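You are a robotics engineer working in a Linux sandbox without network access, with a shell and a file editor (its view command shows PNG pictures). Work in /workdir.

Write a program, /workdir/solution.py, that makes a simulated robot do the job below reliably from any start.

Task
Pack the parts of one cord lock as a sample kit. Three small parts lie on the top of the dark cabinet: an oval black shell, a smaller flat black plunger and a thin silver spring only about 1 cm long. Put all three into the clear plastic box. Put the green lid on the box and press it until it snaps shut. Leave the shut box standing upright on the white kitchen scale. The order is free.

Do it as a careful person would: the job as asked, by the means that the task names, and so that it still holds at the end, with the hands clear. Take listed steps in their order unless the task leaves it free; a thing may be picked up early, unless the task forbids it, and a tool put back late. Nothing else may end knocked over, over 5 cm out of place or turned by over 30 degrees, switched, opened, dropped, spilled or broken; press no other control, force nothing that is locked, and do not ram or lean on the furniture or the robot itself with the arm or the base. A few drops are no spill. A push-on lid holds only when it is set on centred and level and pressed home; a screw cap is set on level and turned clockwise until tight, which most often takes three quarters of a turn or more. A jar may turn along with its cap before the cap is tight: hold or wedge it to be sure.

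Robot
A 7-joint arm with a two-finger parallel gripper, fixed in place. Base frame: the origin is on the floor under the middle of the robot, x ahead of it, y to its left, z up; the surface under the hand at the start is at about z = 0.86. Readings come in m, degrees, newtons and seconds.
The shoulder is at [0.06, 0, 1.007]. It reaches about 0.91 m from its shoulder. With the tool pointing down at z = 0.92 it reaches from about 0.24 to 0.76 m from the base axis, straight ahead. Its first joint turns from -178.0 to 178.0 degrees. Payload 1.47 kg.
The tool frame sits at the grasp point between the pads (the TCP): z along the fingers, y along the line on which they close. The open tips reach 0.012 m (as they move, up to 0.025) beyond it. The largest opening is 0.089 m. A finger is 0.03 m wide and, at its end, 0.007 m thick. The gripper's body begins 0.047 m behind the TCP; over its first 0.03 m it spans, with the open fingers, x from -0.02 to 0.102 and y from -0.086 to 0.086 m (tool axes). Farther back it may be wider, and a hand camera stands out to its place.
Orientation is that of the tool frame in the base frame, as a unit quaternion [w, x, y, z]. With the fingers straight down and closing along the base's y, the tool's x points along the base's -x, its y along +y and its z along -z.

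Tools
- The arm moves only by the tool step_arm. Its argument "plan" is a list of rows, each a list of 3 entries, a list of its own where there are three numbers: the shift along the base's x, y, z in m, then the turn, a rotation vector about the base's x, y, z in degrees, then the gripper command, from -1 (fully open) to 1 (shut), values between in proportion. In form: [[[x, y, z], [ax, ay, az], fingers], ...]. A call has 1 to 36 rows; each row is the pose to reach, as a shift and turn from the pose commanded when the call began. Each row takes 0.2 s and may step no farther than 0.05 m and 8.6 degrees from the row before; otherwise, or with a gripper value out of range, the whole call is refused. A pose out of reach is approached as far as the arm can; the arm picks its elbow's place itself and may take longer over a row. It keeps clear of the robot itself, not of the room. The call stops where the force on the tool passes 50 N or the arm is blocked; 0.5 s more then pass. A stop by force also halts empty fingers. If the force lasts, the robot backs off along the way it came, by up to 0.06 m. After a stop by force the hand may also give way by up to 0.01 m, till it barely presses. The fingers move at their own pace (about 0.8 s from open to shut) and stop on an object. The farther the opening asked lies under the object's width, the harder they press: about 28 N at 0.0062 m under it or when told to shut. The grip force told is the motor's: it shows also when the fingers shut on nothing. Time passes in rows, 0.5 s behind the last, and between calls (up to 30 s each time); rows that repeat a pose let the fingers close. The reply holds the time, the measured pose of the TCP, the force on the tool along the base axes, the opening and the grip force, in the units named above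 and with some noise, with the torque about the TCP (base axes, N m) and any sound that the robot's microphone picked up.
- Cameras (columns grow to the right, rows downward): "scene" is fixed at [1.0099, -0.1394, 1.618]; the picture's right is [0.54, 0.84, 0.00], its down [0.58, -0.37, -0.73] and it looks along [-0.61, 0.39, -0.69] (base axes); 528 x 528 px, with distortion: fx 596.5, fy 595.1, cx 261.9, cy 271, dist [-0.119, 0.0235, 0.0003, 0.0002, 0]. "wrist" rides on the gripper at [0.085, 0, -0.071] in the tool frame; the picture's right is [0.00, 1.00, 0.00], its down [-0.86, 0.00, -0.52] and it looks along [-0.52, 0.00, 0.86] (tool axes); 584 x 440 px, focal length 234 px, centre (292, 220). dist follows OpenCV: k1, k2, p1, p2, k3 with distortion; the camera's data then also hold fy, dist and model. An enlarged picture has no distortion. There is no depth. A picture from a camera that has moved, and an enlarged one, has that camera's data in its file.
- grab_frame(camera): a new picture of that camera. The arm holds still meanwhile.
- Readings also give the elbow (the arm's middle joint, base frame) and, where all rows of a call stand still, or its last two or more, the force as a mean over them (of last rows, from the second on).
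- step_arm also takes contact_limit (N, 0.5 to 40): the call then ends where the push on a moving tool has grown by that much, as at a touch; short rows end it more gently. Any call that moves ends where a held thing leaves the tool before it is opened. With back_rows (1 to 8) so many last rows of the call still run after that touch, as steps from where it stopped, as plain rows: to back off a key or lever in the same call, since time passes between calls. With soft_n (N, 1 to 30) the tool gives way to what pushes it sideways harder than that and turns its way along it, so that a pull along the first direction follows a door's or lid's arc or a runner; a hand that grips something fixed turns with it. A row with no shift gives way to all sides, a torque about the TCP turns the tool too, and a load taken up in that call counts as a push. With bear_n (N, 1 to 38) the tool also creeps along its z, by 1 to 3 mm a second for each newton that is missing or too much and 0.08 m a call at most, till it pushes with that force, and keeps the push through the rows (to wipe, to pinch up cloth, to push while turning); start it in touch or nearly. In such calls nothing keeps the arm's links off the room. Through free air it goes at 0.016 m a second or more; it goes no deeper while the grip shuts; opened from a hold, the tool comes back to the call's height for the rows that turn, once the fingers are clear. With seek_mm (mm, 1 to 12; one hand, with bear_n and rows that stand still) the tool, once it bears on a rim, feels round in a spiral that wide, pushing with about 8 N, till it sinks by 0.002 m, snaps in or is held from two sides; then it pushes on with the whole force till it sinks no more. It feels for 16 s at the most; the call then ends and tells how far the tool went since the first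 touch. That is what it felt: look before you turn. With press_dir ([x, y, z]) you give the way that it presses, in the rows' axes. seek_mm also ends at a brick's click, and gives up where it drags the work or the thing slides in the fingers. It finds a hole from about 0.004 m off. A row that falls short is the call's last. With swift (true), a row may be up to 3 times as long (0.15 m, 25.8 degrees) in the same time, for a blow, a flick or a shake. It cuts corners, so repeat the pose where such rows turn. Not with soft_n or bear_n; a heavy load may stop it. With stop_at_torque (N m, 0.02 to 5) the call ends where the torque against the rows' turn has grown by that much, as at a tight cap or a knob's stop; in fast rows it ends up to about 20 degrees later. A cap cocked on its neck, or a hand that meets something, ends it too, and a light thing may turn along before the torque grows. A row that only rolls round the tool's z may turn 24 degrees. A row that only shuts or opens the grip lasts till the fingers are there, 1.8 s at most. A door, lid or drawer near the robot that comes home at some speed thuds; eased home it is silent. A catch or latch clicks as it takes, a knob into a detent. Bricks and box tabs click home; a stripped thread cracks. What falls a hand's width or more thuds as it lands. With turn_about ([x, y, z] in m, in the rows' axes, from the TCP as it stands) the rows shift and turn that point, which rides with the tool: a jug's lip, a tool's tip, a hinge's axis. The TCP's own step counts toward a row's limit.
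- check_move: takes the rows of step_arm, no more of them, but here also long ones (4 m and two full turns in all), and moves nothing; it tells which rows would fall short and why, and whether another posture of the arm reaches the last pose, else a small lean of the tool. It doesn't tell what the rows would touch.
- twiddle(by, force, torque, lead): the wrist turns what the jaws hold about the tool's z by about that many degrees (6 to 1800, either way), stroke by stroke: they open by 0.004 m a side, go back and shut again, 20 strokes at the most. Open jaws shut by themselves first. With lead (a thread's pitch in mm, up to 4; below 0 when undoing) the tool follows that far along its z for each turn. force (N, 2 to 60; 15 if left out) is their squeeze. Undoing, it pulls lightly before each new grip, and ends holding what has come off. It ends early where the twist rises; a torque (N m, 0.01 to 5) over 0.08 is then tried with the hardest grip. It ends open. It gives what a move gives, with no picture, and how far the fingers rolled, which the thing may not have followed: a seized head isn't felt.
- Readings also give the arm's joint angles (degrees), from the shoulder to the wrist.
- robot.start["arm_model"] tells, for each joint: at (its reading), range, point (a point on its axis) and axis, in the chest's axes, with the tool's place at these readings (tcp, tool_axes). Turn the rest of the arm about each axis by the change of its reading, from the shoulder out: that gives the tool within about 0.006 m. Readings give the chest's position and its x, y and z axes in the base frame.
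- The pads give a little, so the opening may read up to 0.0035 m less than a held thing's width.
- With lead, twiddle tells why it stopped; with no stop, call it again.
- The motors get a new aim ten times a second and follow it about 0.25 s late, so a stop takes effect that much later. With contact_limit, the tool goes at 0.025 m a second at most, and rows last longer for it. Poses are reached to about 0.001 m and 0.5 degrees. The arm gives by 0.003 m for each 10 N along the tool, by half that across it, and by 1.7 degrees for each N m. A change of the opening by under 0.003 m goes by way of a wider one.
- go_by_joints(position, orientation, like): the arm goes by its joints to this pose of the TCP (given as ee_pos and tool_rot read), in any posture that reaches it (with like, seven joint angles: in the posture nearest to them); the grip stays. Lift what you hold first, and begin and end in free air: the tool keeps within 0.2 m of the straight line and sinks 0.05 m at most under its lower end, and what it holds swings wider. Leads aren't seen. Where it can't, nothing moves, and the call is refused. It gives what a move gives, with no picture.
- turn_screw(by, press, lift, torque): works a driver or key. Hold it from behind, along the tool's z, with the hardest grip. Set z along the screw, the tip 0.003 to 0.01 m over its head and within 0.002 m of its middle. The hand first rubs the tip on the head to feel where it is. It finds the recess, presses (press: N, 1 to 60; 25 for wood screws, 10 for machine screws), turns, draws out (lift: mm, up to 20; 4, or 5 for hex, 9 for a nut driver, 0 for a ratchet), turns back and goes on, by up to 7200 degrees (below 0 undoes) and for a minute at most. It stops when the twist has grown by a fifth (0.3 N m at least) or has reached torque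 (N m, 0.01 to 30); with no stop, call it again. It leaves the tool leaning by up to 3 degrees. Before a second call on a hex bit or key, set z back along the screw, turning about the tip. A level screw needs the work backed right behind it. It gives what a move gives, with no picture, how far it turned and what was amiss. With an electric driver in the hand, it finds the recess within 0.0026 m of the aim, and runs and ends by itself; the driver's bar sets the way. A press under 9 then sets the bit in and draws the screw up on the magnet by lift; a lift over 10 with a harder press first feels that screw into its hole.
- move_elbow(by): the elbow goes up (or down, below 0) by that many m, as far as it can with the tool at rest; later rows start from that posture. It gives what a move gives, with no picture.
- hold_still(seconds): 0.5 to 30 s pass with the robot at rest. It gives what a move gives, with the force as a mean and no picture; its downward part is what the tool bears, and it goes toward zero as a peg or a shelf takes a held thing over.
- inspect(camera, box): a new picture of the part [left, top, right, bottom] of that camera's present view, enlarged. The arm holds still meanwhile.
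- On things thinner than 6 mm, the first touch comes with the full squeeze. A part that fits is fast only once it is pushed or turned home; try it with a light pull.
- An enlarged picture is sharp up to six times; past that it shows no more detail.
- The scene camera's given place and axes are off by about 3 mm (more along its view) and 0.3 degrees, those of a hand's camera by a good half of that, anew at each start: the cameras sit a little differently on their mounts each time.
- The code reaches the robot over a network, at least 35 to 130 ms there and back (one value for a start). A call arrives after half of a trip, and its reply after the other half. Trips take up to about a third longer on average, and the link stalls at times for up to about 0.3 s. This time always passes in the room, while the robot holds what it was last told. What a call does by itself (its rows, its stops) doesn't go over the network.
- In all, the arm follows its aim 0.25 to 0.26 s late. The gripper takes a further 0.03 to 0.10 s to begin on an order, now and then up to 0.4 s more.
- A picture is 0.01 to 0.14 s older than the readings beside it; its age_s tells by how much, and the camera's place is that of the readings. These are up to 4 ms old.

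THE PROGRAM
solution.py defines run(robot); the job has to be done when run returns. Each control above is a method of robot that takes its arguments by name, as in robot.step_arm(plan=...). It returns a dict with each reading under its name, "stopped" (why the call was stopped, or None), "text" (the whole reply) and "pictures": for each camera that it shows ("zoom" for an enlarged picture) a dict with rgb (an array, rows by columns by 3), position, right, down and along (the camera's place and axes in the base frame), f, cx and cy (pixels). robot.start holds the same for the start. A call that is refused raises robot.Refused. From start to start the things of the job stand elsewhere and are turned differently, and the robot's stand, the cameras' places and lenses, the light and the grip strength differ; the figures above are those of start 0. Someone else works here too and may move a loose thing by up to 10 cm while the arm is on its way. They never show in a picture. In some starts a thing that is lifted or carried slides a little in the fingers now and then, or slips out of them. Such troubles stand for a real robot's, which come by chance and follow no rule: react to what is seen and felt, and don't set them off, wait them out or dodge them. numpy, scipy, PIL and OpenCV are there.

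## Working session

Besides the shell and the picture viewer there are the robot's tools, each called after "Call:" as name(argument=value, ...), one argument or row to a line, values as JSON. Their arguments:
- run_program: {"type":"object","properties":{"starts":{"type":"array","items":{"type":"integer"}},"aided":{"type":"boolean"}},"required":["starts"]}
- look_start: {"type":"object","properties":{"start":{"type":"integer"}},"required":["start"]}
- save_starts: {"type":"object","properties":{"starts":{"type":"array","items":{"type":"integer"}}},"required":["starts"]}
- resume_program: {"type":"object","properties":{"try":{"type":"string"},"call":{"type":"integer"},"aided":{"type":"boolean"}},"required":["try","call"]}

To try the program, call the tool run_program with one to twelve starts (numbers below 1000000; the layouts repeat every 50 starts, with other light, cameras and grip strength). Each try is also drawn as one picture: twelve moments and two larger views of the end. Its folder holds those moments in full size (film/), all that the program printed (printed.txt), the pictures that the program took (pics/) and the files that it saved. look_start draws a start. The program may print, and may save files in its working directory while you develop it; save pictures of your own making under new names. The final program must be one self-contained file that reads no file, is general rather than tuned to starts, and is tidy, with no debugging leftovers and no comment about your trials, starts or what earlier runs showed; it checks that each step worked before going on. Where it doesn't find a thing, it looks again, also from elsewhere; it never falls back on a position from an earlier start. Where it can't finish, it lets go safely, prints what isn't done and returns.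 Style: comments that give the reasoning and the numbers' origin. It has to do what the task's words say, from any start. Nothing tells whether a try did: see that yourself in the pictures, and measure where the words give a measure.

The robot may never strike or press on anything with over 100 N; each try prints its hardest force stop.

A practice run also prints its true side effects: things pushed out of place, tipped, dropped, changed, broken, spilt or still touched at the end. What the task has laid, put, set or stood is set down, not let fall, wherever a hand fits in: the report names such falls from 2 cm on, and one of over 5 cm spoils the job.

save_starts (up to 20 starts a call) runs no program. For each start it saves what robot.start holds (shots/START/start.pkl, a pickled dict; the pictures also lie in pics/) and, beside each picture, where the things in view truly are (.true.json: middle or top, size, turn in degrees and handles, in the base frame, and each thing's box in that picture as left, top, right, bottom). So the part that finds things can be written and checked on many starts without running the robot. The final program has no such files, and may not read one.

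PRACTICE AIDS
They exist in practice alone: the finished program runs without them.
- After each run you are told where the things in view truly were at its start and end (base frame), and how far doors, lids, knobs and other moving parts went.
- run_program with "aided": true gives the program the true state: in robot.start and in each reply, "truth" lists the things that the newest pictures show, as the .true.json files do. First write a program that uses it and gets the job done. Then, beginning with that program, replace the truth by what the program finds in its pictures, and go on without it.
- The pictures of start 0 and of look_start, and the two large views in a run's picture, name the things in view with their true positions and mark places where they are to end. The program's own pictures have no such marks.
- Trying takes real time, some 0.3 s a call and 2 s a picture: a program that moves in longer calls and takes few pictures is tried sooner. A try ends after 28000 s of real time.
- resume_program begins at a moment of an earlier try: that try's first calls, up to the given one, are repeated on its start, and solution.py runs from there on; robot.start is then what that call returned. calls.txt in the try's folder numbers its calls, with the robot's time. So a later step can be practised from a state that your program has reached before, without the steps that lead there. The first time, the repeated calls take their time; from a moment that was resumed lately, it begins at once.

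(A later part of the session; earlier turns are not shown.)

View /workdir/runs/082_start238/film.png

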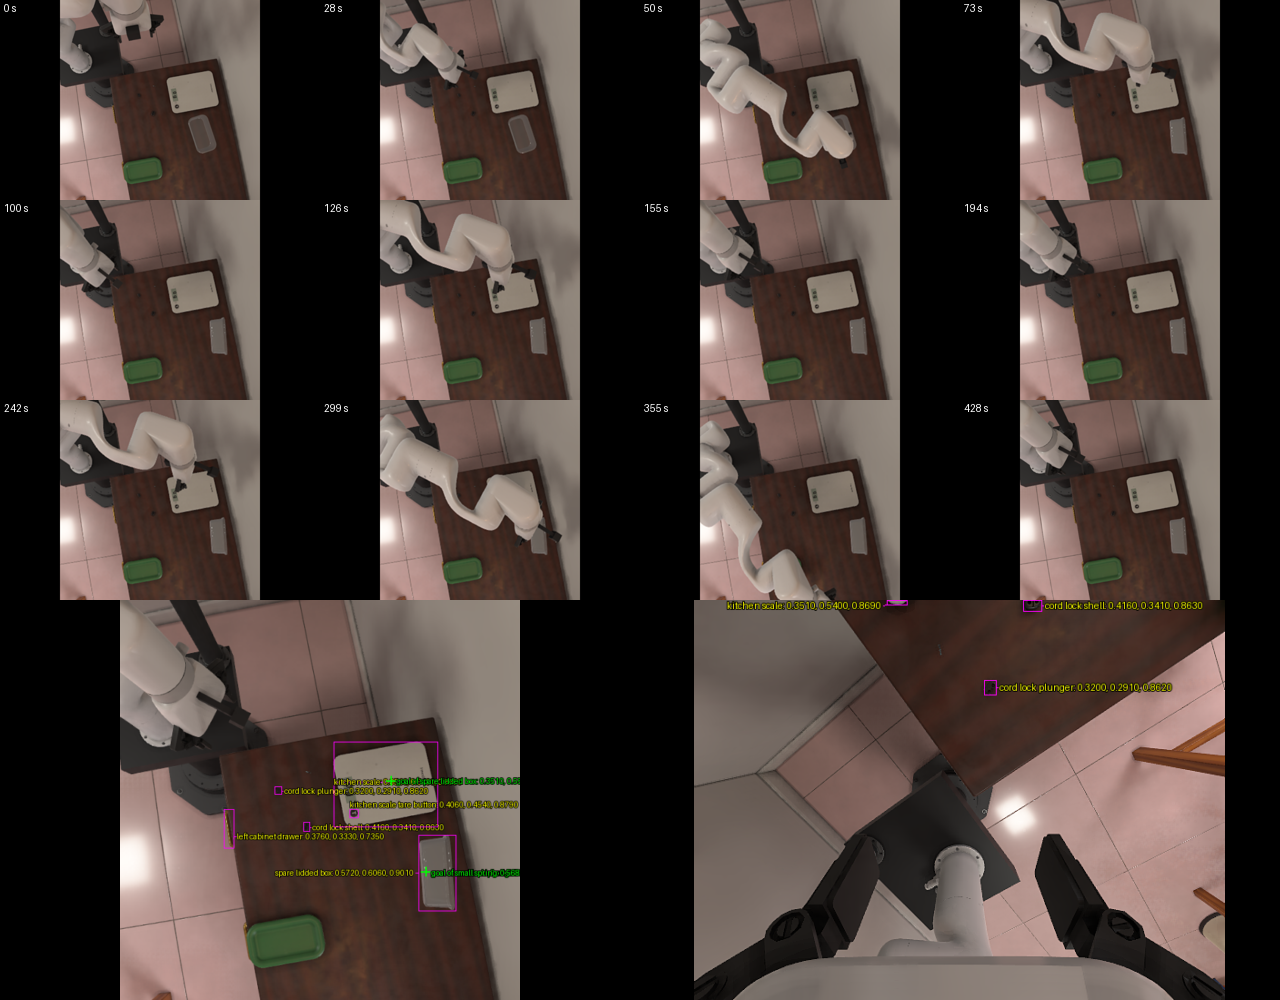

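```bash
cd /workdir/dev; cat p3_parts.py p4_arm.py
```

```text
# ------------------------------------------------------------------ seeing the small parts
PARTS = ("spring", "shell", "plunger")


class Part(Frame):
    def __init__(self, kind, *frame):
        super().__init__(*frame)
        self.kind = kind
        self.double = self.length > 0.027 or self.width > 0.02      # shell and plunger lie against each other

    def moved(self, centre, heading, up=UP):
        return Part(self.kind, centre, heading, self.length, self.width, up)


def find_parts(view, around, half, on_wood):
    """Small sharp things on a plain ground in the plane through `around`. All three are greyer
    than the wood, which their shadows are not; on a light ground the black ones are far darker."""
    plan = Plan(view, around, half, 0.0005)
    tone = cv2.GaussianBlur(tones(plan.rgb), (0, 0), 1.0)
    light, red = tone.mean(axis=-1), cv2.GaussianBlur(tone[..., 0] - tone[..., 2], (0, 0), 0.7)
    sharpness = np.hypot(*np.gradient(light)) / 0.5     # per mm: 0.02 on wood, over 0.2 on a part

    def ground(channel):        # the median over 40 mm, twice the largest part
        coarse = cv2.resize(channel, None, fx=0.2, fy=0.2, interpolation=cv2.INTER_AREA)
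        return cv2.resize(ndimage.median_filter(coarse, 17), channel.shape[::-1])

    def solid(mask):
        return ndimage.binary_fill_holes(ndimage.binary_closing(mask, iterations=2))

    contrast, dark = ground(red) - red, ground(light) - light
    if not on_wood:
        # Through the plastic the spring is only 0.12 greyer than the ground. So are highlights, but they are light.
        contrast = np.maximum(0.35 * dark, 3.5 * contrast * (ndimage.minimum_filter(dark, 3) > -0.03))
    # Cutting at half the local peak keeps grey streaks of the grain from joining a part.
    odd = solid(contrast > np.clip(0.5 * ndimage.maximum_filter(contrast, 41), 0.1, 0.17))
    if not on_wood:     # a moat round what is black sets off a spring that touches it
        black = ndimage.binary_opening(solid(dark > 0.5), iterations=3)
        odd &= black | ~ndimage.binary_dilation(black, iterations=3)
    labels, _ = ndimage.label(ndimage.binary_opening(odd))
    parts = []
    for label, (rows, columns) in enumerate(ndimage.find_objects(labels), 1):
        if min(rows.start, columns.start) < 14:
            continue
        window = np.s_[rows.start - 14:rows.stop + 14, columns.start - 14:columns.stop + 14]
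        blob = labels[window] == label
        if not 60 < blob.sum() < 2100 or not plan.seen[window].all():       # 15 to 525 square mm
            continue
        distance = ndimage.distance_transform_edt(~blob)
        ring = (distance > 3) & (distance < 14)
        ring_red, ring_light = red[window][ring], light[window][ring]
        mixed = (abs(ring_red - np.median(ring_red)) > 0.13) | (abs(ring_light - np.median(ring_light)) > 0.6)
        if mixed.mean() > 0.25 or np.percentile(sharpness[window][blob], 85) < (0.1 if on_wood else 0.04):
            continue        # a corner of something large, or a soft stain
        cells = np.argwhere(blob)[:, ::-1]
        axes = np.linalg.eigh(np.cov(cells.T))[1]
        width, length = (np.ptp(cells @ axes, axis=0) + 1) * plan.step
        column, row = cells.mean(axis=0) + (columns.start - 14, rows.start - 14)
        # Shell 22 x 15 mm, plunger 16 x 12 mm (4 mm on edge), spring 12 x 3 mm; blur adds about 1 mm.
        shade = np.median(ring_light) - light[window][blob].mean()
        kind = "shell" if length > 0.0205 else "plunger" if width > 0.0062 or (length > 0.0153 and shade > -0.2) else "spring"
        part = Part(kind, plan.place(column, row), heading_of(axes[:, 1]), length, width)
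        if 0.008 < length < 0.041 and width < 0.031 and (not part.double or shade > (0.0 if on_wood else 0.5)):
            parts.append(part)
    return parts


def has_coils(view, part):
    """In a close picture the brightness along a spring ripples by 10 %, along a gleaming edge by 1 %."""
    x, y = np.meshgrid(np.arange(-0.005, 0.005, 0.0002), np.arange(-0.001, 0.0011, 0.0002))
    line = tones(view.sample(part.world(x, y))[0]).mean(axis=(0, 2))
    return np.std(ndimage.gaussian_filter1d(line, 0.8) - ndimage.gaussian_filter1d(line, 4)) > 0.035


# ------------------------------------------------------------------ the arm
def facing(heading, point):
    """The same heading, counted from straight outwards, so that turns never cross the wrist's stop."""
    return azimuth(point) + wrap(heading - azimuth(point))


def in_reach(pose, spare=0.01):
    """By the arm model, the wrist's hinge lies 0.247 m behind the TCP and 0.076 m off the tool's axis,
    and the arm spans 0.649 m to it. Nearer than 0.19 m the arm meets itself."""
    offset = pose.world([0, 0, -0.247]) - SHOULDER
    along = offset @ pose.R[:, 2]
    aside = np.sqrt(max(offset @ offset - along ** 2, 0.0))
    return np.hypot(along, aside - 0.076) < 0.649 - spare and np.hypot(*offset[:2]) > 0.19


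def hull(opening):
    """Points on the hand in the tool frame, as slices (x from, x to, half width, z) measured in pictures of it."""
    half = opening / 2
    slices = [(-0.015, 0.015, half + 0.007, TIP), (-0.016, 0.016, half + 0.015, 0.016),        # fingers
              (-0.016, 0.016, half + 0.017, -0.015), (-0.014, 0.014, half + 0.035, -0.032),
              (-0.008, 0.008, min(half + 0.051, 0.087), -0.043),                                # knuckles
              (-0.023, 0.03, 0.053, -0.047), (-0.057, 0.035, 0.053, -0.082),                    # body
              (0.075, 0.112, 0.015, -0.064), (0.04, 0.112, 0.015, -0.095),                      # camera
              (-0.057, 0.055, 0.06, -0.16), (-0.055, 0.055, 0.055, -0.3)]                       # wrist
    return np.array([(x, y, z) for back, front, side, z in slices
                     for x in np.linspace(back, front, 4) for y in np.linspace(-side, side, 5)])


def steps(start, poses, stride, turn=8.0):
    """Rows from start through the poses, none longer than stride metres or turn degrees."""
    rows = []
    for pose in poses:
        angle = abs(pose.heading - start.heading) + np.hypot(pose.pitch - start.pitch, pose.roll - start.roll)
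        count = int(max(np.linalg.norm(pose.p - start.p) / stride, angle / turn) - 1e-6) + 1
        rows += [start.blend(pose, (k + 1) / count) for k in range(count)]
        start = pose
    return rows


class Arm:
    """`pose` is the pose last commanded, from which all rows count; `measured` lies within 1.5 mm of it."""

    def __init__(self, robot):
        self.robot = robot
        self.opening = FULL_OPEN        # as commanded; `width` is what the fingers read
        self.snapped = False
        fingers = robot.start["pictures"]["wrist"]["rgb"][385:415, np.r_[60:120, 464:524]]      # their black roots
        self.gains = white_balance(fingers, 25, 75)
        self.read(robot.start)
        self.pose = self.measured

    def read(self, reply):
        pose = Pose.from_reading(reply)
        self.joints, self.width = np.array(reply["joint angles"]), reply["grip_width"]
        middle = azimuth(pose.p) - self.joints[6]       # tells which way the wrist is wound
        self.measured = Pose(pose.p, middle + wrap(pose.heading - middle), pose.pitch, pose.roll)
        self.snapped |= "snap" in str(reply.get("heard"))

    def run(self, rows, **options):
        """Follow the rows. True if they ended at a touch; any other stop is a mishap."""
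        fingers = float(np.clip(1 - 2 * self.opening / FULL_OPEN, -1, 1))
        size = 36 if abs(rows[-1].heading - self.pose.heading) < 120 else 20    # under half a turn a call
        for first in range(0, len(rows), size):
            part, start = rows[first:first + size], self.pose
            plan = [[(row.p - start.p).tolist(), start.turn_to(row).tolist(), fingers] for row in part]
            try:
                reply = self.robot.step_arm(plan=plan, **options)
            except self.robot.Refused as refusal:
                raise Mishap(f"a move was refused ({refusal})") from refusal
            self.read(reply)
            self.pose, stopped = part[-1], reply["stopped"]
            if stopped and "as much as was asked" in stopped:       # the command stays on the rows' line
                self.pose = min(steps(start, part, 0.0002), key=lambda row: np.linalg.norm(row.p - self.measured.p))
                return True
            if stopped:
                self.pose = self.measured
                raise Mishap(f"the arm {stopped.split(';')[0]}")
        # Small errors are mostly the joints' sticking and differ with each move; large ones are real.
        error = self.measured.p - self.pose.p
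        if np.linalg.norm(error) > 0.004 or np.linalg.norm(self.pose.turn_to(self.measured)) > 1.5:
            self.pose = self.measured
        else:
            self.pose = self.pose.shifted(0.2 * error)
        return False

    def move(self, poses, stride=0.04):
        rows = steps(self.pose, poses, stride)
        self.run(rows + rows[-1:] * 2)

    def rise(self, height):
        self.move([self.pose.shifted(UP * height)], 0.01)

    def grip(self, opening):
        self.opening = opening
        self.run([self.pose] * 3)

    def feel(self, goal, slow=0.008, beyond=0.005, force=1.5):
        """Go down to the goal until something is touched: at 25 mm/s, and from `slow` above it at 5 mm/s,
        at which the arm's lag of 0.25 s adds only about 2 N. Returns how far above the goal that was."""
        near = goal.shifted(UP * min(slow, self.pose.p[2] - goal.p[2]))
        rows = steps(self.pose, [near], 0.005) + steps(near, [goal.shifted(-UP * beyond)], 0.001)
        return self.measured.p[2] - goal.p[2] if self.run(rows, contact_limit=force) else -np.inf

    def by_joints(self, pose, like):
        x, y, z, w = Rotation.from_matrix(pose.R).as_quat().tolist()
        with contextlib.suppress(self.robot.Refused):       # then nothing has moved
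            self.read(self.robot.go_by_joints(position=pose.p.tolist(), orientation=[w, x, y, z], like=list(like)))
        self.pose = self.measured

    def mend_elbow(self):
        """Stretched right out (23 degrees in the arm model), the elbow may come back bent the wrong way and meet
        its stop. Bending it over again swings the tool outwards by 20 mm at most. A low elbow is raised."""
        if self.joints[3] < 23:
            self.by_joints(self.measured, self.joints + (23 - self.joints[3]) * np.array([0, -1, 0, 2, 0, -1, 0]))
        with contextlib.suppress(self.robot.Refused):
            self.read(self.robot.move_elbow(by=0.2))
        self.pose = self.measured

    def picture(self):
        return View(self.robot.grab_frame(camera="wrist")["pictures"]["wrist"], self.gains)

    def close_up(self, point, radius):
        """Enlarged picture of a level patch, kept above row 238, where the fingertips come in."""
        x, y, z = (self.pose.local([point + radius * unit(h) for h in range(0, 360, 30)]) - CAMERA).T
        sine, cosine = np.sin(np.radians(CAMERA_LEAN)), np.cos(np.radians(CAMERA_LEAN))
        pixels = (292, 220) + 234 * (np.array([y, -x * cosine - z * sine]) / (z * cosine - x * sine)).T
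        shape = np.array([584 / 440, 1])
        half = shape * np.clip(max(np.ptp(pixels, axis=0) / 2 / shape), 37, 118)     # 37: six times enlarged
        middle = np.clip((pixels.min(axis=0) + pixels.max(axis=0)) / 2, half, (584, 238) - half)
        box = [int(edge) for edge in (*(middle - half), *(middle + half))]
        return View(self.robot.inspect(camera="wrist", box=box)["pictures"]["zoom"], self.gains)
```

```bash
cd /workdir/dev; cat p5_room.py
```

```text
# ------------------------------------------------------------------ moving and looking in the room
SCALE_Z = TABLE_Z + 0.018       # top of the scale
CLUTTER_HEIGHT = 0.28            # other things are taken to be as tall as a large flask
BOX_RIM = 0.060                 # the box's outline above its foot
BOX_FLOOR = 0.003
DROOP = 0.02                    # by which an end of the box may sink if it turns in the fingers
LID_RIM = 0.024                 # the lid's outline above the feet of its two tabs
LID_SEAT = 0.0065               # and above the box's outline when it is on
TOPS = {"scale": [SCALE_Z - TABLE_Z], "box": [BOX_RIM], "lid": [LID_RIM, BOX_RIM + LID_SEAT]}      # above their ground
HEIGHTS = {"scale": [SCALE_Z], "box": [TABLE_Z + BOX_RIM, SCALE_Z + BOX_RIM],                       # where to look for them
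           "lid": [TABLE_Z + LID_RIM, TABLE_Z + BOX_RIM + LID_SEAT, SCALE_Z + BOX_RIM + LID_SEAT]}


class Room:
    """What is known of the cabinet and the things on it, and how the hand gets about among them."""

    def __init__(self, arm):
        self.arm = arm
        self.surveyed = False
        self.cabinet = None
        self.pan = None                 # the scale's weighing pan, with `across` pointing at the wall
        self.things = {}                # name: where it was last seen
        self.clutter = np.zeros((0, 3))     # points under whatever else stands on the cabinet
        self.no_parts = []              # spots that looked like a part from afar but were none
        self.held = None                # name of what the hand carries, that thing and the hand at the pick
        self.load = np.zeros((0, 3))    # its corners in the tool frame

    def take(self, name, pose, corners):
        self.held, self.load = (name, self.things.pop(name), pose), pose.local(corners)

    def carried(self):
        """Where the held thing is if it has kept its place in the fingers."""
        _, thing, pick = self.held
        pose = self.arm.measured
        return thing.moved(pose.world(pick.local(thing.centre)), thing.heading + pose.heading - pick.heading)

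    def leave(self):
        if self.held is not None:
            self.things[self.held[0]] = self.carried()
        self.held, self.load = None, np.zeros((0, 3))

    def past_wall(self, points):
        if self.cabinet is None:
            return -np.inf
        return self.cabinet.local(points)[1].max() - self.cabinet.width / 2 + 0.012      # the edge is known to 8 mm

    def near_clutter(self, points, margin):
        if not len(self.clutter):
            return np.zeros(len(points), bool)
        return spatial.distance.cdist(points[:, :2], self.clutter[::3, :2]).min(axis=1) < margin

    def headroom(self, points, margin, ignore=()):
        """Least height of the points over the cabinet and the things on it, widened by the margin."""
        ground = TABLE_Z + CLUTTER_HEIGHT * self.near_clutter(points, min(margin, 0.025))
        for name, thing in self.things.items():
            if name not in ignore:      # tops lie up to 4 mm above the outlines
                ground = np.maximum(ground, thing.covers(points, margin) * (thing.highest + 0.004))
        return (points[:, 2] - ground).min()

    def fits(self, pose, opening, margin, ignore):
        """Whether the hand keeps that far from all things but the named ones."""
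        return self.headroom(pose.world(hull(opening)), margin, ignore) > -0.001

    def allows(self, pose, opening=0.04, spare=0.01):
        """In reach, with the wrist well off its stop (175 degrees) and the hand off the wall and the clutter."""
        if not in_reach(pose, spare) or abs(pose.heading - azimuth(pose.p)) > 140:
            return False
        points = pose.world(hull(opening))
        low = points[points[:, 2] < TABLE_Z + CLUTTER_HEIGHT + 0.015]
        return self.past_wall(points) < 0 and not self.near_clutter(low, 0.025).any()

    def detour(self, goal):
        """Two poses to pass with a load so that, should it slip, it lands on bare wood, away from the edges.
        It comes over the scale from one side, clear of the button, and has done its turning by then."""
        pose, load, scale = self.arm.pose, self.carried(), self.things["scale"]
        grasp = pose.local(load.centre)
        start, end = load.centre, goal.world(grasp)
        entries = [end]
        if scale.covers(end) and not scale.covers(start, 0.02):
            entries = self.pan.world(np.array([1, -1]) * (scale.width + load.length + 0.02) / 2, self.pan.local(end)[1])
        bends = np.vstack([start, self.cabinet.grid(0.03)])
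        bends = bends[np.hypot(*(bends - SHOULDER).T[:2]) < max(flat_distance(p, SHOULDER) for p in (start, end)) + 0.02]

        def cost(a, b):     # a risky metre counts nine
            way = np.linspace(a, b, 25)
            risky = ~self.cabinet.covers(way, -0.04 - 0.4 * load.length)
            for name in {"scale", "lid"} & self.things.keys():
                risky |= self.things[name].covers(way, 0.03 + 0.3 * load.length)
            return np.hypot(*(b - a).T[:2]) * (1 + 8 * risky.mean(axis=0))

        costs = np.array([cost(start[None], bends) + cost(entry[None], bends) + cost(entry, end) for entry in entries])
        side, best = np.unravel_index(costs.argmin(), costs.shape)
        bend, entry = bends[best], entries[side]
        share = flat_distance(start, bend) / (flat_distance(start, bend) + flat_distance(bend, entry) + 1e-9)
        return [turned.at(at_height(point - turned.R @ grasp, min(pose.p[2], goal.p[2])))
                for point, turned in ((bend, pose.blend(goal, share)), (entry, goal))]

    def bounded(self, pose, shape):
        """The nearest pose that is off the wall and in reach."""
        if self.cabinet is not None:
            pose = pose.shifted(-self.cabinet.across * max(self.past_wall(pose.world(shape)), 0.0))
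        for _ in range(30):
            if in_reach(pose, 0.012):
                break
            pose = pose.shifted(unit(azimuth(pose.p)) * np.copysign(0.004, 0.4 - flat_distance(pose.p, SHOULDER)))
        return pose

    def route(self, goal):
        """A way to the goal no higher than need be, so that nothing can fall far: 15 mm over whatever
        comes within 35 mm, which covers the corners that the arm cuts. Loads go at 0.1 m/s."""
        arm = self.arm
        shape = np.vstack([hull(max(arm.width, arm.opening)), self.load])
        stops, stride = ([goal], 0.035) if self.held is None else ([*self.detour(goal), goal], 0.02)
        path = [self.bounded(pose, shape) for pose in [arm.pose, *steps(arm.pose, stops, stride)]]
        z = np.array([pose.p[2] + max(0.015 - self.headroom(pose.world(shape), 0.035), 0.0) for pose in path])
        z = np.minimum(np.maximum.accumulate(z), np.maximum.accumulate(z[::-1])[::-1])      # no dips
        return [self.bounded(pose.at(at_height(pose.p, h)), shape) for pose, h in zip(path, z)] + [goal]

    def unwind(self):
        """When the upper arm passes the upright, the first and third joints may wind up against each other and
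        near their stops. They are unwound where it is upright again, high over the cabinet, so that the hand
        hardly swings. Both poses and the joint angles come from the arm model."""
        arm, direction = self.arm, azimuth(self.cabinet.centre)
        upright, ahead = (Pose(at_height(SHOULDER, z) + radius * unit(direction), direction)
                          for radius, z in ((0.433, 1.227), (0.507, 1.203)))
        arm.move(self.route(upright), 0.045)
        if arm.measured.p[2] > ahead.p[2]:
            arm.by_joints(ahead, [direction, 15, 0, 58, 0, 107, 0])

    def approach(self, goal, wary=False):
        """True if the hand got there. If wary, the load goes over the scale by touch: it takes 3 N to shift that."""
        arm = self.arm
        for _ in range(3):
            if self.held is None and self.cabinet is not None and (abs(arm.joints[[0, 2]]) > (140, 100)).any():
                self.unwind()
            path = self.route(goal)
            over = [wary and self.things["scale"].covers(pose.world(self.load), 0.03).any() for pose in path]
            free = max(1, [*over, True].index(True))
            arm.move(path[:free], 0.045)
            if free < len(path) and arm.run(steps(arm.pose, path[free:], 0.045), contact_limit=1.5):
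                raise Mishap("the box met the scale")
            if np.linalg.norm(arm.measured.p - goal.p) < 0.012:
                return True
            arm.mend_elbow()
        return False

    def travel(self, goal, wary=False):
        if not self.approach(goal, wary):
            raise Mishap("the arm fell short")

    def viewpoint(self, point, distance, heading=None):
        """A pose with the camera as straight above the point as may be. A pitch of 12 degrees puts
        the point in the middle of the part of the picture that the fingers leave free."""
        outward = azimuth(point)
        wanted = outward if heading is None else heading
        options = itertools.product(np.arange(-0.2, 0.6, 0.01), (0, 0.06, 0.12),
                                    {wanted, (wanted + outward) / 2, outward, outward - 45, outward + 45})
        for back, higher, heading in sorted(options, key=lambda o: abs(o[0]) + 1.5 * o[1] + 0.004 * abs(o[2] - wanted)):
            pitch, roll, _ = np.degrees(np.arctan2(back * unit(heading - outward), distance + higher))
            pose = Pose(point + UP * (distance + higher) - unit(outward) * back, heading, 12 + pitch, roll)
            pose = pose.shifted(-pose.R @ CAMERA)
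            if self.allows(pose, FULL_OPEN):
                return pose
        raise Mishap("there is no place to look from")

    def look(self, point, distance, radius, heading=None):
        self.approach(self.viewpoint(point, distance, heading))     # a picture from nearby does as well
        return self.arm.close_up(point, radius)

    def overview(self, direction, radius):
        """A wide picture from 0.5 m above the cabinet, with the camera looking straight down."""
        self.arm.opening = FULL_OPEN
        pose = Pose(at_height(SHOULDER, TABLE_Z + 0.5) + radius * unit(direction), direction, CAMERA_LEAN)
        self.approach(pose.shifted(-pose.R @ CAMERA))
        return self.arm.picture()

    def survey(self):
        """Find the cabinet, starting towards the wood in the first pictures, then note the large things."""
        first = self.arm.robot.start["pictures"]
        scene = View(first["scene"], white_balance(first["scene"]["rgb"], 70, 95))      # walls and the white arm
        direction = way_to_wood([scene, View(first["wrist"], self.arm.gains)])
        for turn in (0, 25, -25, 60, -60, 100, -100):
            view = self.overview(direction + turn, 0.47)
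            cabinet = find_cabinet([view])
            if cabinet is not None:
                break
        else:
            raise Mishap("the cabinet was not found")
        self.cabinet, self.pan, self.no_parts = cabinet, None, []
        for outline in (SCALE, LID, BOX):
            frame = self.things.get(outline.name) or self.spot(outline, view)
            if frame is not None:
                self.things[outline.name] = frame
        views = [view] + [self.overview_of(along) for along in (0.3, -0.23)]
        self.cabinet = find_cabinet(views) or cabinet
        self.clutter = find_clutter(self.cabinet, views, scene)
        for thing in self.things.values():
            self.explain(thing)
        self.surveyed = True

    def overview_of(self, along):
        middle = self.cabinet.world(along)
        return self.overview(azimuth(middle), np.clip(flat_distance(middle, SHOULDER), 0.42, 0.52))

    def explain(self, thing):
        """What lies under a known thing, or is hidden by it, is no clutter."""
        self.clutter = self.clutter[~thing.covers(self.clutter, 0.045)]

    def may_be(self, outline, points):
        """Whether the thing's outline could be centred there. The box is as high as what it stands on makes it."""
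        free = self.cabinet.covers(points, 0.02)
        if outline is BOX and "scale" in self.things:
            scale = self.things["scale"]
            free &= scale.covers(points, 0.06) if points[0, 0, 2] > HEIGHTS["box"][0] + 0.012 else ~scale.covers(points)
        return free

    def spot(self, outline, view, not_at=()):
        """The likeliest place of a large thing in a wide picture, or None."""
        def allowed(points):
            free = self.may_be(outline, points)
            for place in not_at:
                free &= np.linalg.norm(points - at_height(place, points[0, 0, 2]), axis=-1) > 0.04
            return free

        found = [outline.match(view, at_height(self.cabinet.centre, z), self.cabinet.length / 2, allowed)
                 for z in HEIGHTS[outline.name]]
        score, frame = max(found, key=lambda pair: pair[0])
        return frame if score > 0.45 else None

    def measure(self, outline, view, near):
        """The thing in a close picture, up to 0.12 m from `near`, and whether its outline fits well."""
        fits = []
        for z in HEIGHTS[outline.name]:
            score, frame = outline.match(view, at_height(near, z), 0.12, lambda points: self.may_be(outline, points))
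            # Where an end is hidden or faint the match may have slid lengthwise, farther than the fit reaches.
            for along in (0.0, 0.006, -0.006, 0.012, -0.012, 0.018, -0.018) * (score > 0.4):
                start = frame.moved(frame.world(along), frame.heading)
                fits.append((*outline.refine(view, start), start))
                if outline is not BOX or fits[-1][0] > 0.9:
                    break
        if not fits:
            return None, False
        share, fitted, frame = max(fits, key=lambda fit: fit[0])
        # Blur puts the fitted height off by up to 7 mm, so the known height of the thing on its ground is preferred.
        ground = SCALE_Z if outline is not SCALE and self.things["scale"].covers(fitted.centre) else TABLE_Z
        z = ground + min(TOPS[outline.name], key=lambda top: abs(ground + top - fitted.centre[2]))
        higher = fitted.centre[2] - z
        if outline is LID and (share < 0.95 or higher > 0.006):     # it may lean on something
            tilted_share, tilted = max((outline.refine(view, fit[2], True) for fit in fits), key=lambda fit: fit[0])
            if tilted_share >= max(share, outline.share) and tilted.tilt > 3:
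                return tilted, True
        if share < outline.share or abs(higher) > 0.025:
            return frame, False
        if not -0.012 < higher < (0.008 if outline is LID else 0.012) and outline is not SCALE:
            return fitted, True         # it lies on something
        ray = fitted.centre - view.position
        return fitted.moved(view.position + ray * (z - view.position[2]) / ray[2], fitted.heading), True

    def guesses(self, outline):
        """Places worth a close look: where the thing was last seen, then what wide pictures from several
        places suggest. In those the clear box does not show on the white scale, so that is tried as well."""
        if outline.name in self.things:
            yield self.things[outline.name].centre
        if outline is BOX and "scale" in self.things:
            yield self.things["scale"].centre + UP * BOX_RIM
        tried = []
        for along in (0.0, -0.25, 0.25, 0.0):
            frame = self.spot(outline, self.overview_of(along), tried)
            if frame is not None:
                tried.append(frame.centre)
                yield frame.centre

    def note(self, outline, frame):
        """An outline looks the same after half a turn; of the two headings the one nearer the last is kept."""
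        last = self.things.get(outline.name, frame).heading
        self.things[outline.name] = frame.moved(frame.centre, last + wrap(frame.heading - last, 180), frame.up)
        return self.things[outline.name]

    def locate(self, outline, distance=0.3, heading=None):
        """A large thing, measured from straight above it, and that picture."""
        for place in self.guesses(outline):
            for _ in range(3):      # follow it if it lies off the picture's middle
                view = self.look(place, distance, outline.length / 2 + 0.05, heading)
                frame, good = self.measure(outline, view, place)
                if good:
                    frame = self.note(outline, frame)
                    self.explain(frame)
                if frame is None or flat_distance(frame.centre, place) < 0.03:
                    break
                place = frame.centre
            if good:
                return frame, view
        raise Mishap(f"the {outline.name} was not found")

    def check_unmoved(self, outline, view):
        """Things can be moved while the arm is on its way, so they are checked at the last moment.
        The hand or the box hides up to half of the outline then."""
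        last = self.things[outline.name]
        if outline.refine(view, last)[0] < 0.5:
            score, frame = outline.match(view, last.centre, 0.11, lambda points: self.may_be(outline, points))
            if score > 0.4 and flat_distance(frame.centre, last.centre) > 0.014:
                self.note(outline, frame)
                raise Mishap(f"the {outline.name} has been moved")

    def measure_pan(self):
        """The pan lies 0.018 m behind the scale's middle; display and button are on the side away from the wall."""
        scale, _ = self.locate(SCALE, 0.36)
        heading = scale.heading + (180 if scale.along @ self.cabinet.across < 0 else 0)
        self.pan = Frame(scale.centre + 0.018 * unit(heading), heading - 90, 0.146, 0.14)

    def check_scale(self, view):
        pan, self.pan = self.pan, None      # it is measured anew if the check fails
        self.check_unmoved(SCALE, view)
        self.pan = pan

    def stands_on_pan(self, box):
        return self.pan.covers(box.centre, -0.027) and abs(box.centre[2] - SCALE_Z - BOX_RIM) < 0.01

    def in_the_open(self, point):
        """Whether the hand could stand there turned any way: its fingers need 35 mm, and its knuckles,
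        which only the box is high enough to meet, 70 mm."""
        return self.cabinet.covers(point, -0.04) and not any(
            self.things[name].covers(point, margin)
            for name, margin in (("scale", 0.035), ("lid", 0.035), ("box", 0.07)) if name in self.things)

    def elbow_room(self, box):
        """The width of the bare wood round a box standing there. The lid can be moved away, so it counts less."""
        points = box.grid(0.03)
        gaps = [-self.cabinet.beyond(points).max(), self.things["scale"].beyond(points).min()]
        if "lid" in self.things:
            gaps.append(self.things["lid"].beyond(points).min() + 0.03)
        return min(*gaps, box.beyond(self.clutter).min(initial=1.0) - 0.02)

    def free_places(self, lid, ignore):
        """Where on the cabinet the lid could lie, 45 mm clear of all things but the named ones.
        Places near it and far from both the wall and the front edge come first."""
        others = [thing for name, thing in self.things.items() if name not in ignore]
        middles = sorted(self.cabinet.grid(0.03), key=lambda middle: (
            flat_distance(middle, lid.centre) + 2 * max(abs(self.cabinet.local(middle)[1]) - 0.08, 0.0)))
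        for middle, turn in itertools.product(middles, sorted(range(-75, 91, 15), key=abs)):
            place = lid.moved(middle + UP * LID_RIM, lid.heading + turn)
            points = place.grid(0.02)
            if (self.cabinet.covers(points, -0.02).all() and not self.near_clutter(points, 0.05).any()
                    and not any(thing.covers(points, 0.045).any() for thing in others)):
                yield place

    def on_wood(self, points, view):
        """Which points of the cabinet's top the picture shows bare, with 4 mm to spare."""
        bare = self.cabinet.covers(points, -0.005)
        for name in HEIGHTS.keys() & self.things.keys():
            thing = self.things[name]
            for z in np.linspace(TABLE_Z, thing.centre[2], 3):
                ray = points - view.position
                bare &= ~thing.covers(view.position + ray * (z - view.position[2]) / ray[..., 2:], 0.004)
        return bare

    def parts_on_cabinet(self, view, around, half):
        parts = find_parts(view, at_height(around, TABLE_Z + 0.003), half, on_wood=True)
        return [part for part in parts
                if self.on_wood(part.centre, view) and not self.near_clutter(part.centre[None], 0.03)[0]]

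    def locate_part(self, kinds):
        """One of these parts. Look closely where they were last seen; else go over the cabinet patch by patch,
        nearest first, and then once more from lower down. None if they are nowhere."""
        origin = next((self.things[kind].centre for kind in kinds if kind in self.things), at_height(SHOULDER, TABLE_Z))
        spots = self.cabinet.grid(0.02)
        spots = spots[(np.linalg.norm(spots - SHOULDER, axis=1) < 0.86) & ~self.near_clutter(spots, 0.08)]
        for distance, radius in ((0.42, 0.14), (0.32, 0.1)):
            left = spots
            while True:
                for kind in kinds:
                    if self.confirm_part(kind):
                        return self.things[kind]
                if len(left) < 4:
                    break
                nearest = left[np.linalg.norm(left - origin, axis=1).argmin()]
                middle = left[np.linalg.norm(left - nearest, axis=1) < 1.1 * radius].mean(axis=0)
                view = self.look(middle, distance, radius)
                for part in self.parts_on_cabinet(view, middle, 1.8 * radius):
                    if all(flat_distance(part.centre, spot) > 0.012 for spot in self.no_parts):
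                        self.things[part.kind] = part
                u, v = view.project(left)       # a part is only found whole, so 40 pixels of border don't count
                seen = (abs(u - view.width / 2) < view.width / 2 - 40) & (abs(v - view.height / 2) < view.height / 2 - 40)
                left = left[~seen & (np.linalg.norm(left - nearest, axis=1) > 0.03)]
        return None

    def confirm_part(self, kind):
        last = self.things.pop(kind, None)
        if last is None:
            return False
        view = self.look(at_height(last.centre, TABLE_Z), 0.2, 0.05)
        for part in sorted(self.parts_on_cabinet(view, last.centre, 0.08),
                           key=lambda part: -flat_distance(part.centre, last.centre)):
            if part.kind != "spring" or has_coils(view, part):
                self.things[part.kind] = part
            else:
                self.no_parts.append(part.centre)
        return kind in self.things
```

```bash
cd /workdir/dev; sed -n 1,290p p6_job.py
```

```text
# ------------------------------------------------------------------ the job
class RimGrip:
    """A pinch from above on a long side, or an end, of the box or lid. `side` tells on which side of the tool's y
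    the thing lies, `depth` how far down the tips go, `offset` how far the hand is from the middle of that side,
    and `out` how far from the thing's middle."""
    SIDE, END, TAB = 0.042, 0.078, 0.084

    def __init__(self, side, depth, pitch, offset, out=SIDE):
        self.side, self.depth, self.pitch, self.offset, self.out = side, depth, pitch, offset, out
        self.at_end = out > self.SIDE

    @staticmethod
    def for_box(side, pitch, offset):
        """Even the upper corner of the 30 mm wide tips goes 21 mm down the wall."""
        return RimGrip(side, 0.021 + 0.015 * np.tan(np.radians(abs(pitch))), pitch, offset)

    @staticmethod
    def for_lid(side, pitch=0.0, offset=0.0, out=SIDE):
        """The lower corner of the tips stands in the lid's recess, 1 mm below its outline."""
        return RimGrip(side, 0.001 - 0.015 * np.tan(np.radians(abs(pitch))), pitch, offset, out)

    def pose(self, thing, flip, roll=0.0):
        turn = flip + 90 * self.at_end
        heading = facing(thing.heading + turn, thing.centre)
        place = complex(self.offset, self.side * self.out) * np.exp(1j * np.radians(turn))
        rim = thing.world(place.real, place.imag)
        lean = -np.degrees(np.arcsin([thing.up @ unit(heading), thing.up @ unit(heading - 90)]))
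        pose = Pose(rim, heading, self.pitch + lean[0], self.side * roll + lean[1])
        return pose.shifted((self.depth - TIP) * pose.R[:, 2])


def corners(thing, height):
    """Points all over the top and the foot of a thing."""
    top = thing.grid(0.05)
    return np.vstack([top, top - thing.up * height])


def strain(pose):
    return abs(pose.heading - azimuth(pose.p))


class Job:
    SAG = 6.0       # degrees by which the box hangs when held by one tapered wall
    SLOTS = {"shell": -0.025, "spring": 0.0, "plunger": 0.025}      # along the box; leaves room for the fingers

    def __init__(self, robot):
        self.arm = Arm(robot)
        self.room = Room(self.arm)
        self.way_back = None        # the pose that puts the held thing back on the cabinet
        self.lid_loose = False      # whether the lid may have been left on top of something
        self.lid_upturned = False
        self.tried = []             # all grips so far
        self.handled = set()        # parts that have been in the fingers
        self.released = set()       # parts let go of on the box's floor
        self.goes = dict.fromkeys(PARTS, 6)     # left for each part while the box stands on the cabinet
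        self.packed = set()
        self.on_scale = False
        self.lid_lifts = 3          # tries left to look under the lid

    # -------------------------------------------------------------- taking and leaving
    def cheapest(self, name, choices):
        """Choices are (cost, grip pose, ...). A grip much like an earlier one costs more, so that a second try differs."""
        if not choices:
            raise Mishap(f"the {name} is out of reach")

        def cost(choice):
            return choice[0] + 25 * sum(flat_distance(old.p, choice[1].p) < 0.015
                                        and np.linalg.norm(old.turn_to(choice[1])) < 20 for old in self.tried)

        return min(choices, key=cost)[1:]

    def holds(self, name):
        """The lid's rim reads 12 mm, its skirt 3 mm, the box's rim 7 mm, the parts 10 to 23 mm, and empty fingers 0."""
        if not 0.0015 < self.arm.width < 0.03:
            raise Mishap(f"the fingers do not hold the {name}")

    def release(self, opening, rise):
        self.arm.grip(opening)
        self.room.leave()
        self.arm.rise(rise)

    def let_go(self):
        """After a mishap: put back whatever is still held, and lift the hand clear."""
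        arm, room = self.arm, self.room
        if room.held is not None:
            with contextlib.suppress(Mishap):
                self.holds("load")
                room.travel(self.way_back.shifted(UP * 0.02))
            with contextlib.suppress(Mishap):       # down by touch, also if the way back was barred
                self.holds("load")
                foot = arm.pose.world(room.load)[:, 2].min()
                arm.feel(arm.pose.shifted(UP * (TABLE_Z - foot)), slow=0.025, beyond=DROOP + 0.012)
        room.leave()
        with contextlib.suppress(Mishap):
            arm.grip(min(arm.width + 0.01, FULL_OPEN))
        with contextlib.suppress(Mishap):
            arm.rise(max(1.0 - arm.pose.p[2], 0.01))

    # -------------------------------------------------------------- the box
    def box_goal(self):
        """Crosswise on the front half of the pan, where the hand has room from the wall.
        It is shifted and turned towards the robot only if the lid could not be put on otherwise."""
        pan = self.room.pan
        options = [Frame(pan.world(x, y) + UP * BOX_RIM, pan.heading + turn, BOX.length, BOX.width)
                   for turn in (0, 8, -8, 15, -15) for x in (0, 0.012, -0.012) for y in (-0.02, -0.027, -0.034)]
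        return next((goal for spare in (0.02, 0.015, 0.01, 0.005) for goal in options if self.lid_grips(goal, spare)),
                    options[0])

    def box_grips(self, box, goal):
        """The box is taken by a wall, near the middle: farther along, its weight slowly twists it in the fingers."""
        choices = []
        for side, flip, end, pitch, offset in itertools.product(
                (1, -1), (0, 180), (0, 180), range(-10, 46, 5), (0, 0.01, -0.01, 0.02, -0.02)):
            grip = RimGrip.for_box(side, pitch, offset)
            place = grip.pose(goal, end, self.SAG)
            if not self.room.allows(place.shifted(UP * 0.03)):
                continue
            for roll in np.arange(self.SAG, 37, 5):
                pick = grip.pose(box, flip, roll)
                if self.room.allows(pick.shifted(UP * 0.015)):
                    cost = abs(pitch) + 2 * roll + 1500 * abs(offset) + 0.1 * (strain(pick) + strain(place))
                    choices.append((cost, pick, place, grip.pose(box, flip, self.SAG)))
                    break
        return choices

    def packing_place(self, box, parts):
        """Where the box is best filled, or None: near the parts but not in the hand's way, and with bare
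        wood all round, from which a part that slips can be picked up again. 0.11 m of that is plenty."""
        room, spots = self.room, np.array([part.centre for part in parts])
        hands = [np.array([pose.world(hull(opening)) for _, pose, opening in self.pinches(part, ["box"])]) for part in parts]

        def worth(place):
            width = min(room.elbow_room(place), place.beyond(spots).min() + 0.03, 0.11) + 0.03 * (place is box)
            way = np.linalg.norm(spots - place.centre, axis=1).mean() + flat_distance(place.centre, box.centre)
            return width - 0.05 * way if width > 0.055 else -1.0

        def serves(place, count):
            spare = 0.004 if place is box else 0.02     # a new place has more, or the box would be moved again
            hindered = any((place.covers(hand, spare) & (hand[..., 2] < place.highest + 0.01)).any(axis=1).all()
                           for hand in hands[:count] if len(hand))
            return (not hindered and all(self.slot(place, kind, 0.006 + spare) for kind in PARTS)
                    and (place is box or self.box_grips(box, place)))

        places = [box] + [box.moved(middle + UP * BOX_RIM, room.cabinet.heading + turn)
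                          for middle in room.cabinet.grid(0.025) for turn in range(0, 180, 30)]
        places = sorted((place for place in places if worth(place) > -1.0), key=worth, reverse=True)
        # Failing a place for all the parts, one for the first will do.
        return next((place for count in (len(parts), 1) for place in places if serves(place, count)), None)

    def move_box(self, box, goal):
        arm, room = self.arm, self.room
        pick, place, level = self.cheapest("box", self.box_grips(box, goal))
        arm.opening = 0.035
        room.travel(pick.shifted(-0.055 * pick.R[:, 2]))
        room.check_unmoved(BOX, arm.picture())
        self.tried.append(pick)
        if arm.run(steps(arm.pose, [pick], 0.005), contact_limit=3):
            raise Mishap("the fingers met something above the box")
        arm.grip(0.0)
        self.holds("box")
        room.take("box", level, corners(box, BOX_RIM + DROOP))
        self.way_back = pick
        arm.rise(0.015)
        room.travel(place.shifted(UP * (DROOP + 0.015)), wary=True)
        self.holds("box")
        # If one end lands first, 6 N turn the box level in the fingers. The next look tells how it stands.
        arm.feel(place, slow=0.025, beyond=0.008, force=6)
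        self.release(0.03, 0.04)

    # -------------------------------------------------------------- the parts
    def contents(self, box):
        floor = box.centre - UP * (BOX_RIM - BOX_FLOOR - 0.003)
        view = self.room.look(floor, 0.22, 0.075)
        parts = [part for part in find_parts(view, floor, 0.1, on_wood=False) if box.covers(part.centre, -0.012)]
        return {kind for part in parts for kind in (("shell", "plunger") if part.double else (part.kind,))}

    def part_grips(self, part, skews, ignore=()):
        """Free poses with the fingertips on the cabinet either side of the part, each with its cost and opening.
        `skews` gives the cost of each angle to a grip across it. A pitched hand stands on one corner
        of each tip, so it grips near that corner."""
        room, choices, ignore = self.room, [], [part.kind, *ignore]
        ground = at_height(part.centre, TABLE_Z)
        leans = [(0, slide) for slide in (0, 0.006, -0.006, 0.01, -0.01)]
        leans += [(pitch, -np.sign(pitch) * min(0.004 + 0.0005 * abs(pitch), 0.0125))
                  for pitch in (6, 12, 18, 24, 30, 36, 42, -6, -12)]
        for flip, sign, skew, spare, (pitch, slide) in itertools.product((0, 180), (1, -1), skews, (0.016, 0.009), leans):
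            opening = unit(skew) @ (part.width, part.length, 0) + spare
            pose = Pose(ground, facing(part.heading + flip + sign * skew, ground), pitch)
            pose = pose.shifted(-pose.R @ [slide, 0, TIP])
            pose = pose.shifted(UP * (TABLE_Z - pose.world(hull(opening))[:, 2].min()))
            if room.allows(pose.shifted(UP * 0.012)) and room.fits(pose, opening, 0.001, ignore):
                cost = (skews[skew] + pitch ** 2 / 20 + abs(pitch) + 0.05 * strain(pose) - 1000 * spare + 500 * abs(slide)
                        + sum(20 for margin in (0.004, 0.008) if not room.fits(pose, opening, margin, ignore)))
                choices.append((cost, pose, opening))
        return choices

    def pinches(self, part, ignore=()):
        """The spring must be taken squarely by its ends: the pads ride over its 3 mm of round, or shoot it away."""
        skews = {90: 0, 83: 15} if part.kind == "spring" else {0: 0, 15: 16, 30: 30, 50: 40, 90: 24}
        return self.part_grips(part, skews, ignore)

    def straddle(self, part, pose, opening):
        self.arm.opening = opening
        self.room.travel(pose.shifted(UP * 0.045))
        self.tried.append(pose)
        if abs(self.arm.feel(pose)) > 0.0025:
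            raise Mishap(f"the fingers did not come down beside the {part.kind}")

    def slide_out(self, part):
        """Where there is no room to grip a part, cage it loosely between the fingers and slide it into the open."""
        arm, room, choices = self.arm, self.room, []
        for (cost, pose, opening), way in itertools.product(self.part_grips(part, {0: 0, 20: 0, 40: 5, 60: 15}), (1, -1)):
            for length in np.arange(0.02, 0.2, 0.02):
                shift = way * length * pose.R[:, 1]
                end = pose.shifted(shift)
                if not (room.allows(end.shifted(UP * 0.012)) and room.fits(end, part.width + 0.003, 0.001, [part.kind])):
                    break
                if room.in_the_open(part.centre + shift):
                    choices.append((cost + 200 * length, pose, opening, shift))
                    break
        pose, opening, shift = self.cheapest(part.kind, choices)
        self.straddle(part, pose, opening)
        arm.grip(part.width + 0.003)
        if arm.run(steps(arm.pose, [arm.pose.shifted(shift + UP * 0.0003)] * 3, 0.005), contact_limit=5):
            raise Mishap(f"the {part.kind} could not be slid out")
        room.things[part.kind] = part.moved(part.centre + shift, pose.heading)
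        arm.rise(0.04)

    def slot(self, box, kind, spare=0.01):
        """The pose that has the held part on the box's floor, or None. Only along the box is there room for the knuckles."""
        floor = box.world(self.SLOTS[kind]) - UP * (BOX_RIM - BOX_FLOOR)
        heading = azimuth(floor) + wrap(box.heading + 90 - azimuth(floor), 180)
        for pitch in (8, 12, 16, 20):
            pose = Pose(floor, heading, pitch)
            pose = pose.shifted(-pose.R @ [-0.004, 0, TIP] + UP * 0.011 * np.sin(np.radians(pitch)))
            if self.room.allows(pose.shifted(UP * 0.075), spare=spare):
                return pose
        return None

    def pack(self, part):
        arm, room, kind = self.arm, self.room, part.kind
        slot = self.slot(room.things["box"], kind)
        if slot is None:
            raise Mishap("the inside of the box is out of reach")
        choices = self.pinches(part)
        if not choices:
            self.slide_out(part)
            return
        pick, opening = self.cheapest(kind, choices)
        self.straddle(part, pick, opening)
        arm.grip(0.0)
        self.holds(kind)
        room.take(kind, arm.pose, corners(part, 0.003))
        self.way_back = pick
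        self.handled.add(kind)
        arm.rise(0.012)
        room.travel(slot.shifted(UP * 0.075))
        room.check_unmoved(BOX, arm.picture())
        self.holds(kind)
        if abs(arm.feel(slot, slow=0.017, beyond=0.012)) > 0.017:       # the shell may stand there, 15 mm high on edge
            raise Mishap(f"the {kind} did not come down on the box's floor")
        self.release(arm.width + 0.007, 0.075)
        self.released.add(kind)
        self.goes[kind] = 0

    # -------------------------------------------------------------- the lid
    def lid_grips(self, box, spare=0.003, grips=(RimGrip.for_lid(1), RimGrip.for_lid(-1))):
        """The ways in which the hand can hold the lid over this box, and push it from the same side."""
        ways = []
        for grip, end in itertools.product(grips, (0, 180)):
            pose = grip.pose(box.raised(LID_SEAT + 0.026), end)
            if all(self.room.allows(pose.shifted(-grip.side * back * pose.R[:, 1]), spare=spare) for back in (0, 0.023)):
                ways.append((grip, end))
        return ways

    def lid_choices(self, lid, box, ways):
        choices = []
        for (grip, end), flip, roll in itertools.product(ways, (0, 180), range(0, 26, 5)):
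            pick = grip.pose(lid, flip, roll)
            if self.room.allows(pick.shifted(UP * 0.02), spare=0.005):
                tight = not self.room.fits(pick, 0.03, 0.005, ["lid"])
                cost = (200 * tight + 4 * roll + 4 * abs(grip.pitch) + 1500 * abs(grip.offset) + 50 * grip.at_end
                        + 0.2 * (strain(pick) + strain(grip.pose(box, end))))
                choices.append((cost, pick, grip, flip, roll, end))
        return choices

    def take_lid(self, lid, grip, flip, roll, depth=LID_RIM):
        """Pinch the raised rim. It stands only 4 mm over the recess, so the inner finger first touches down in that.
```

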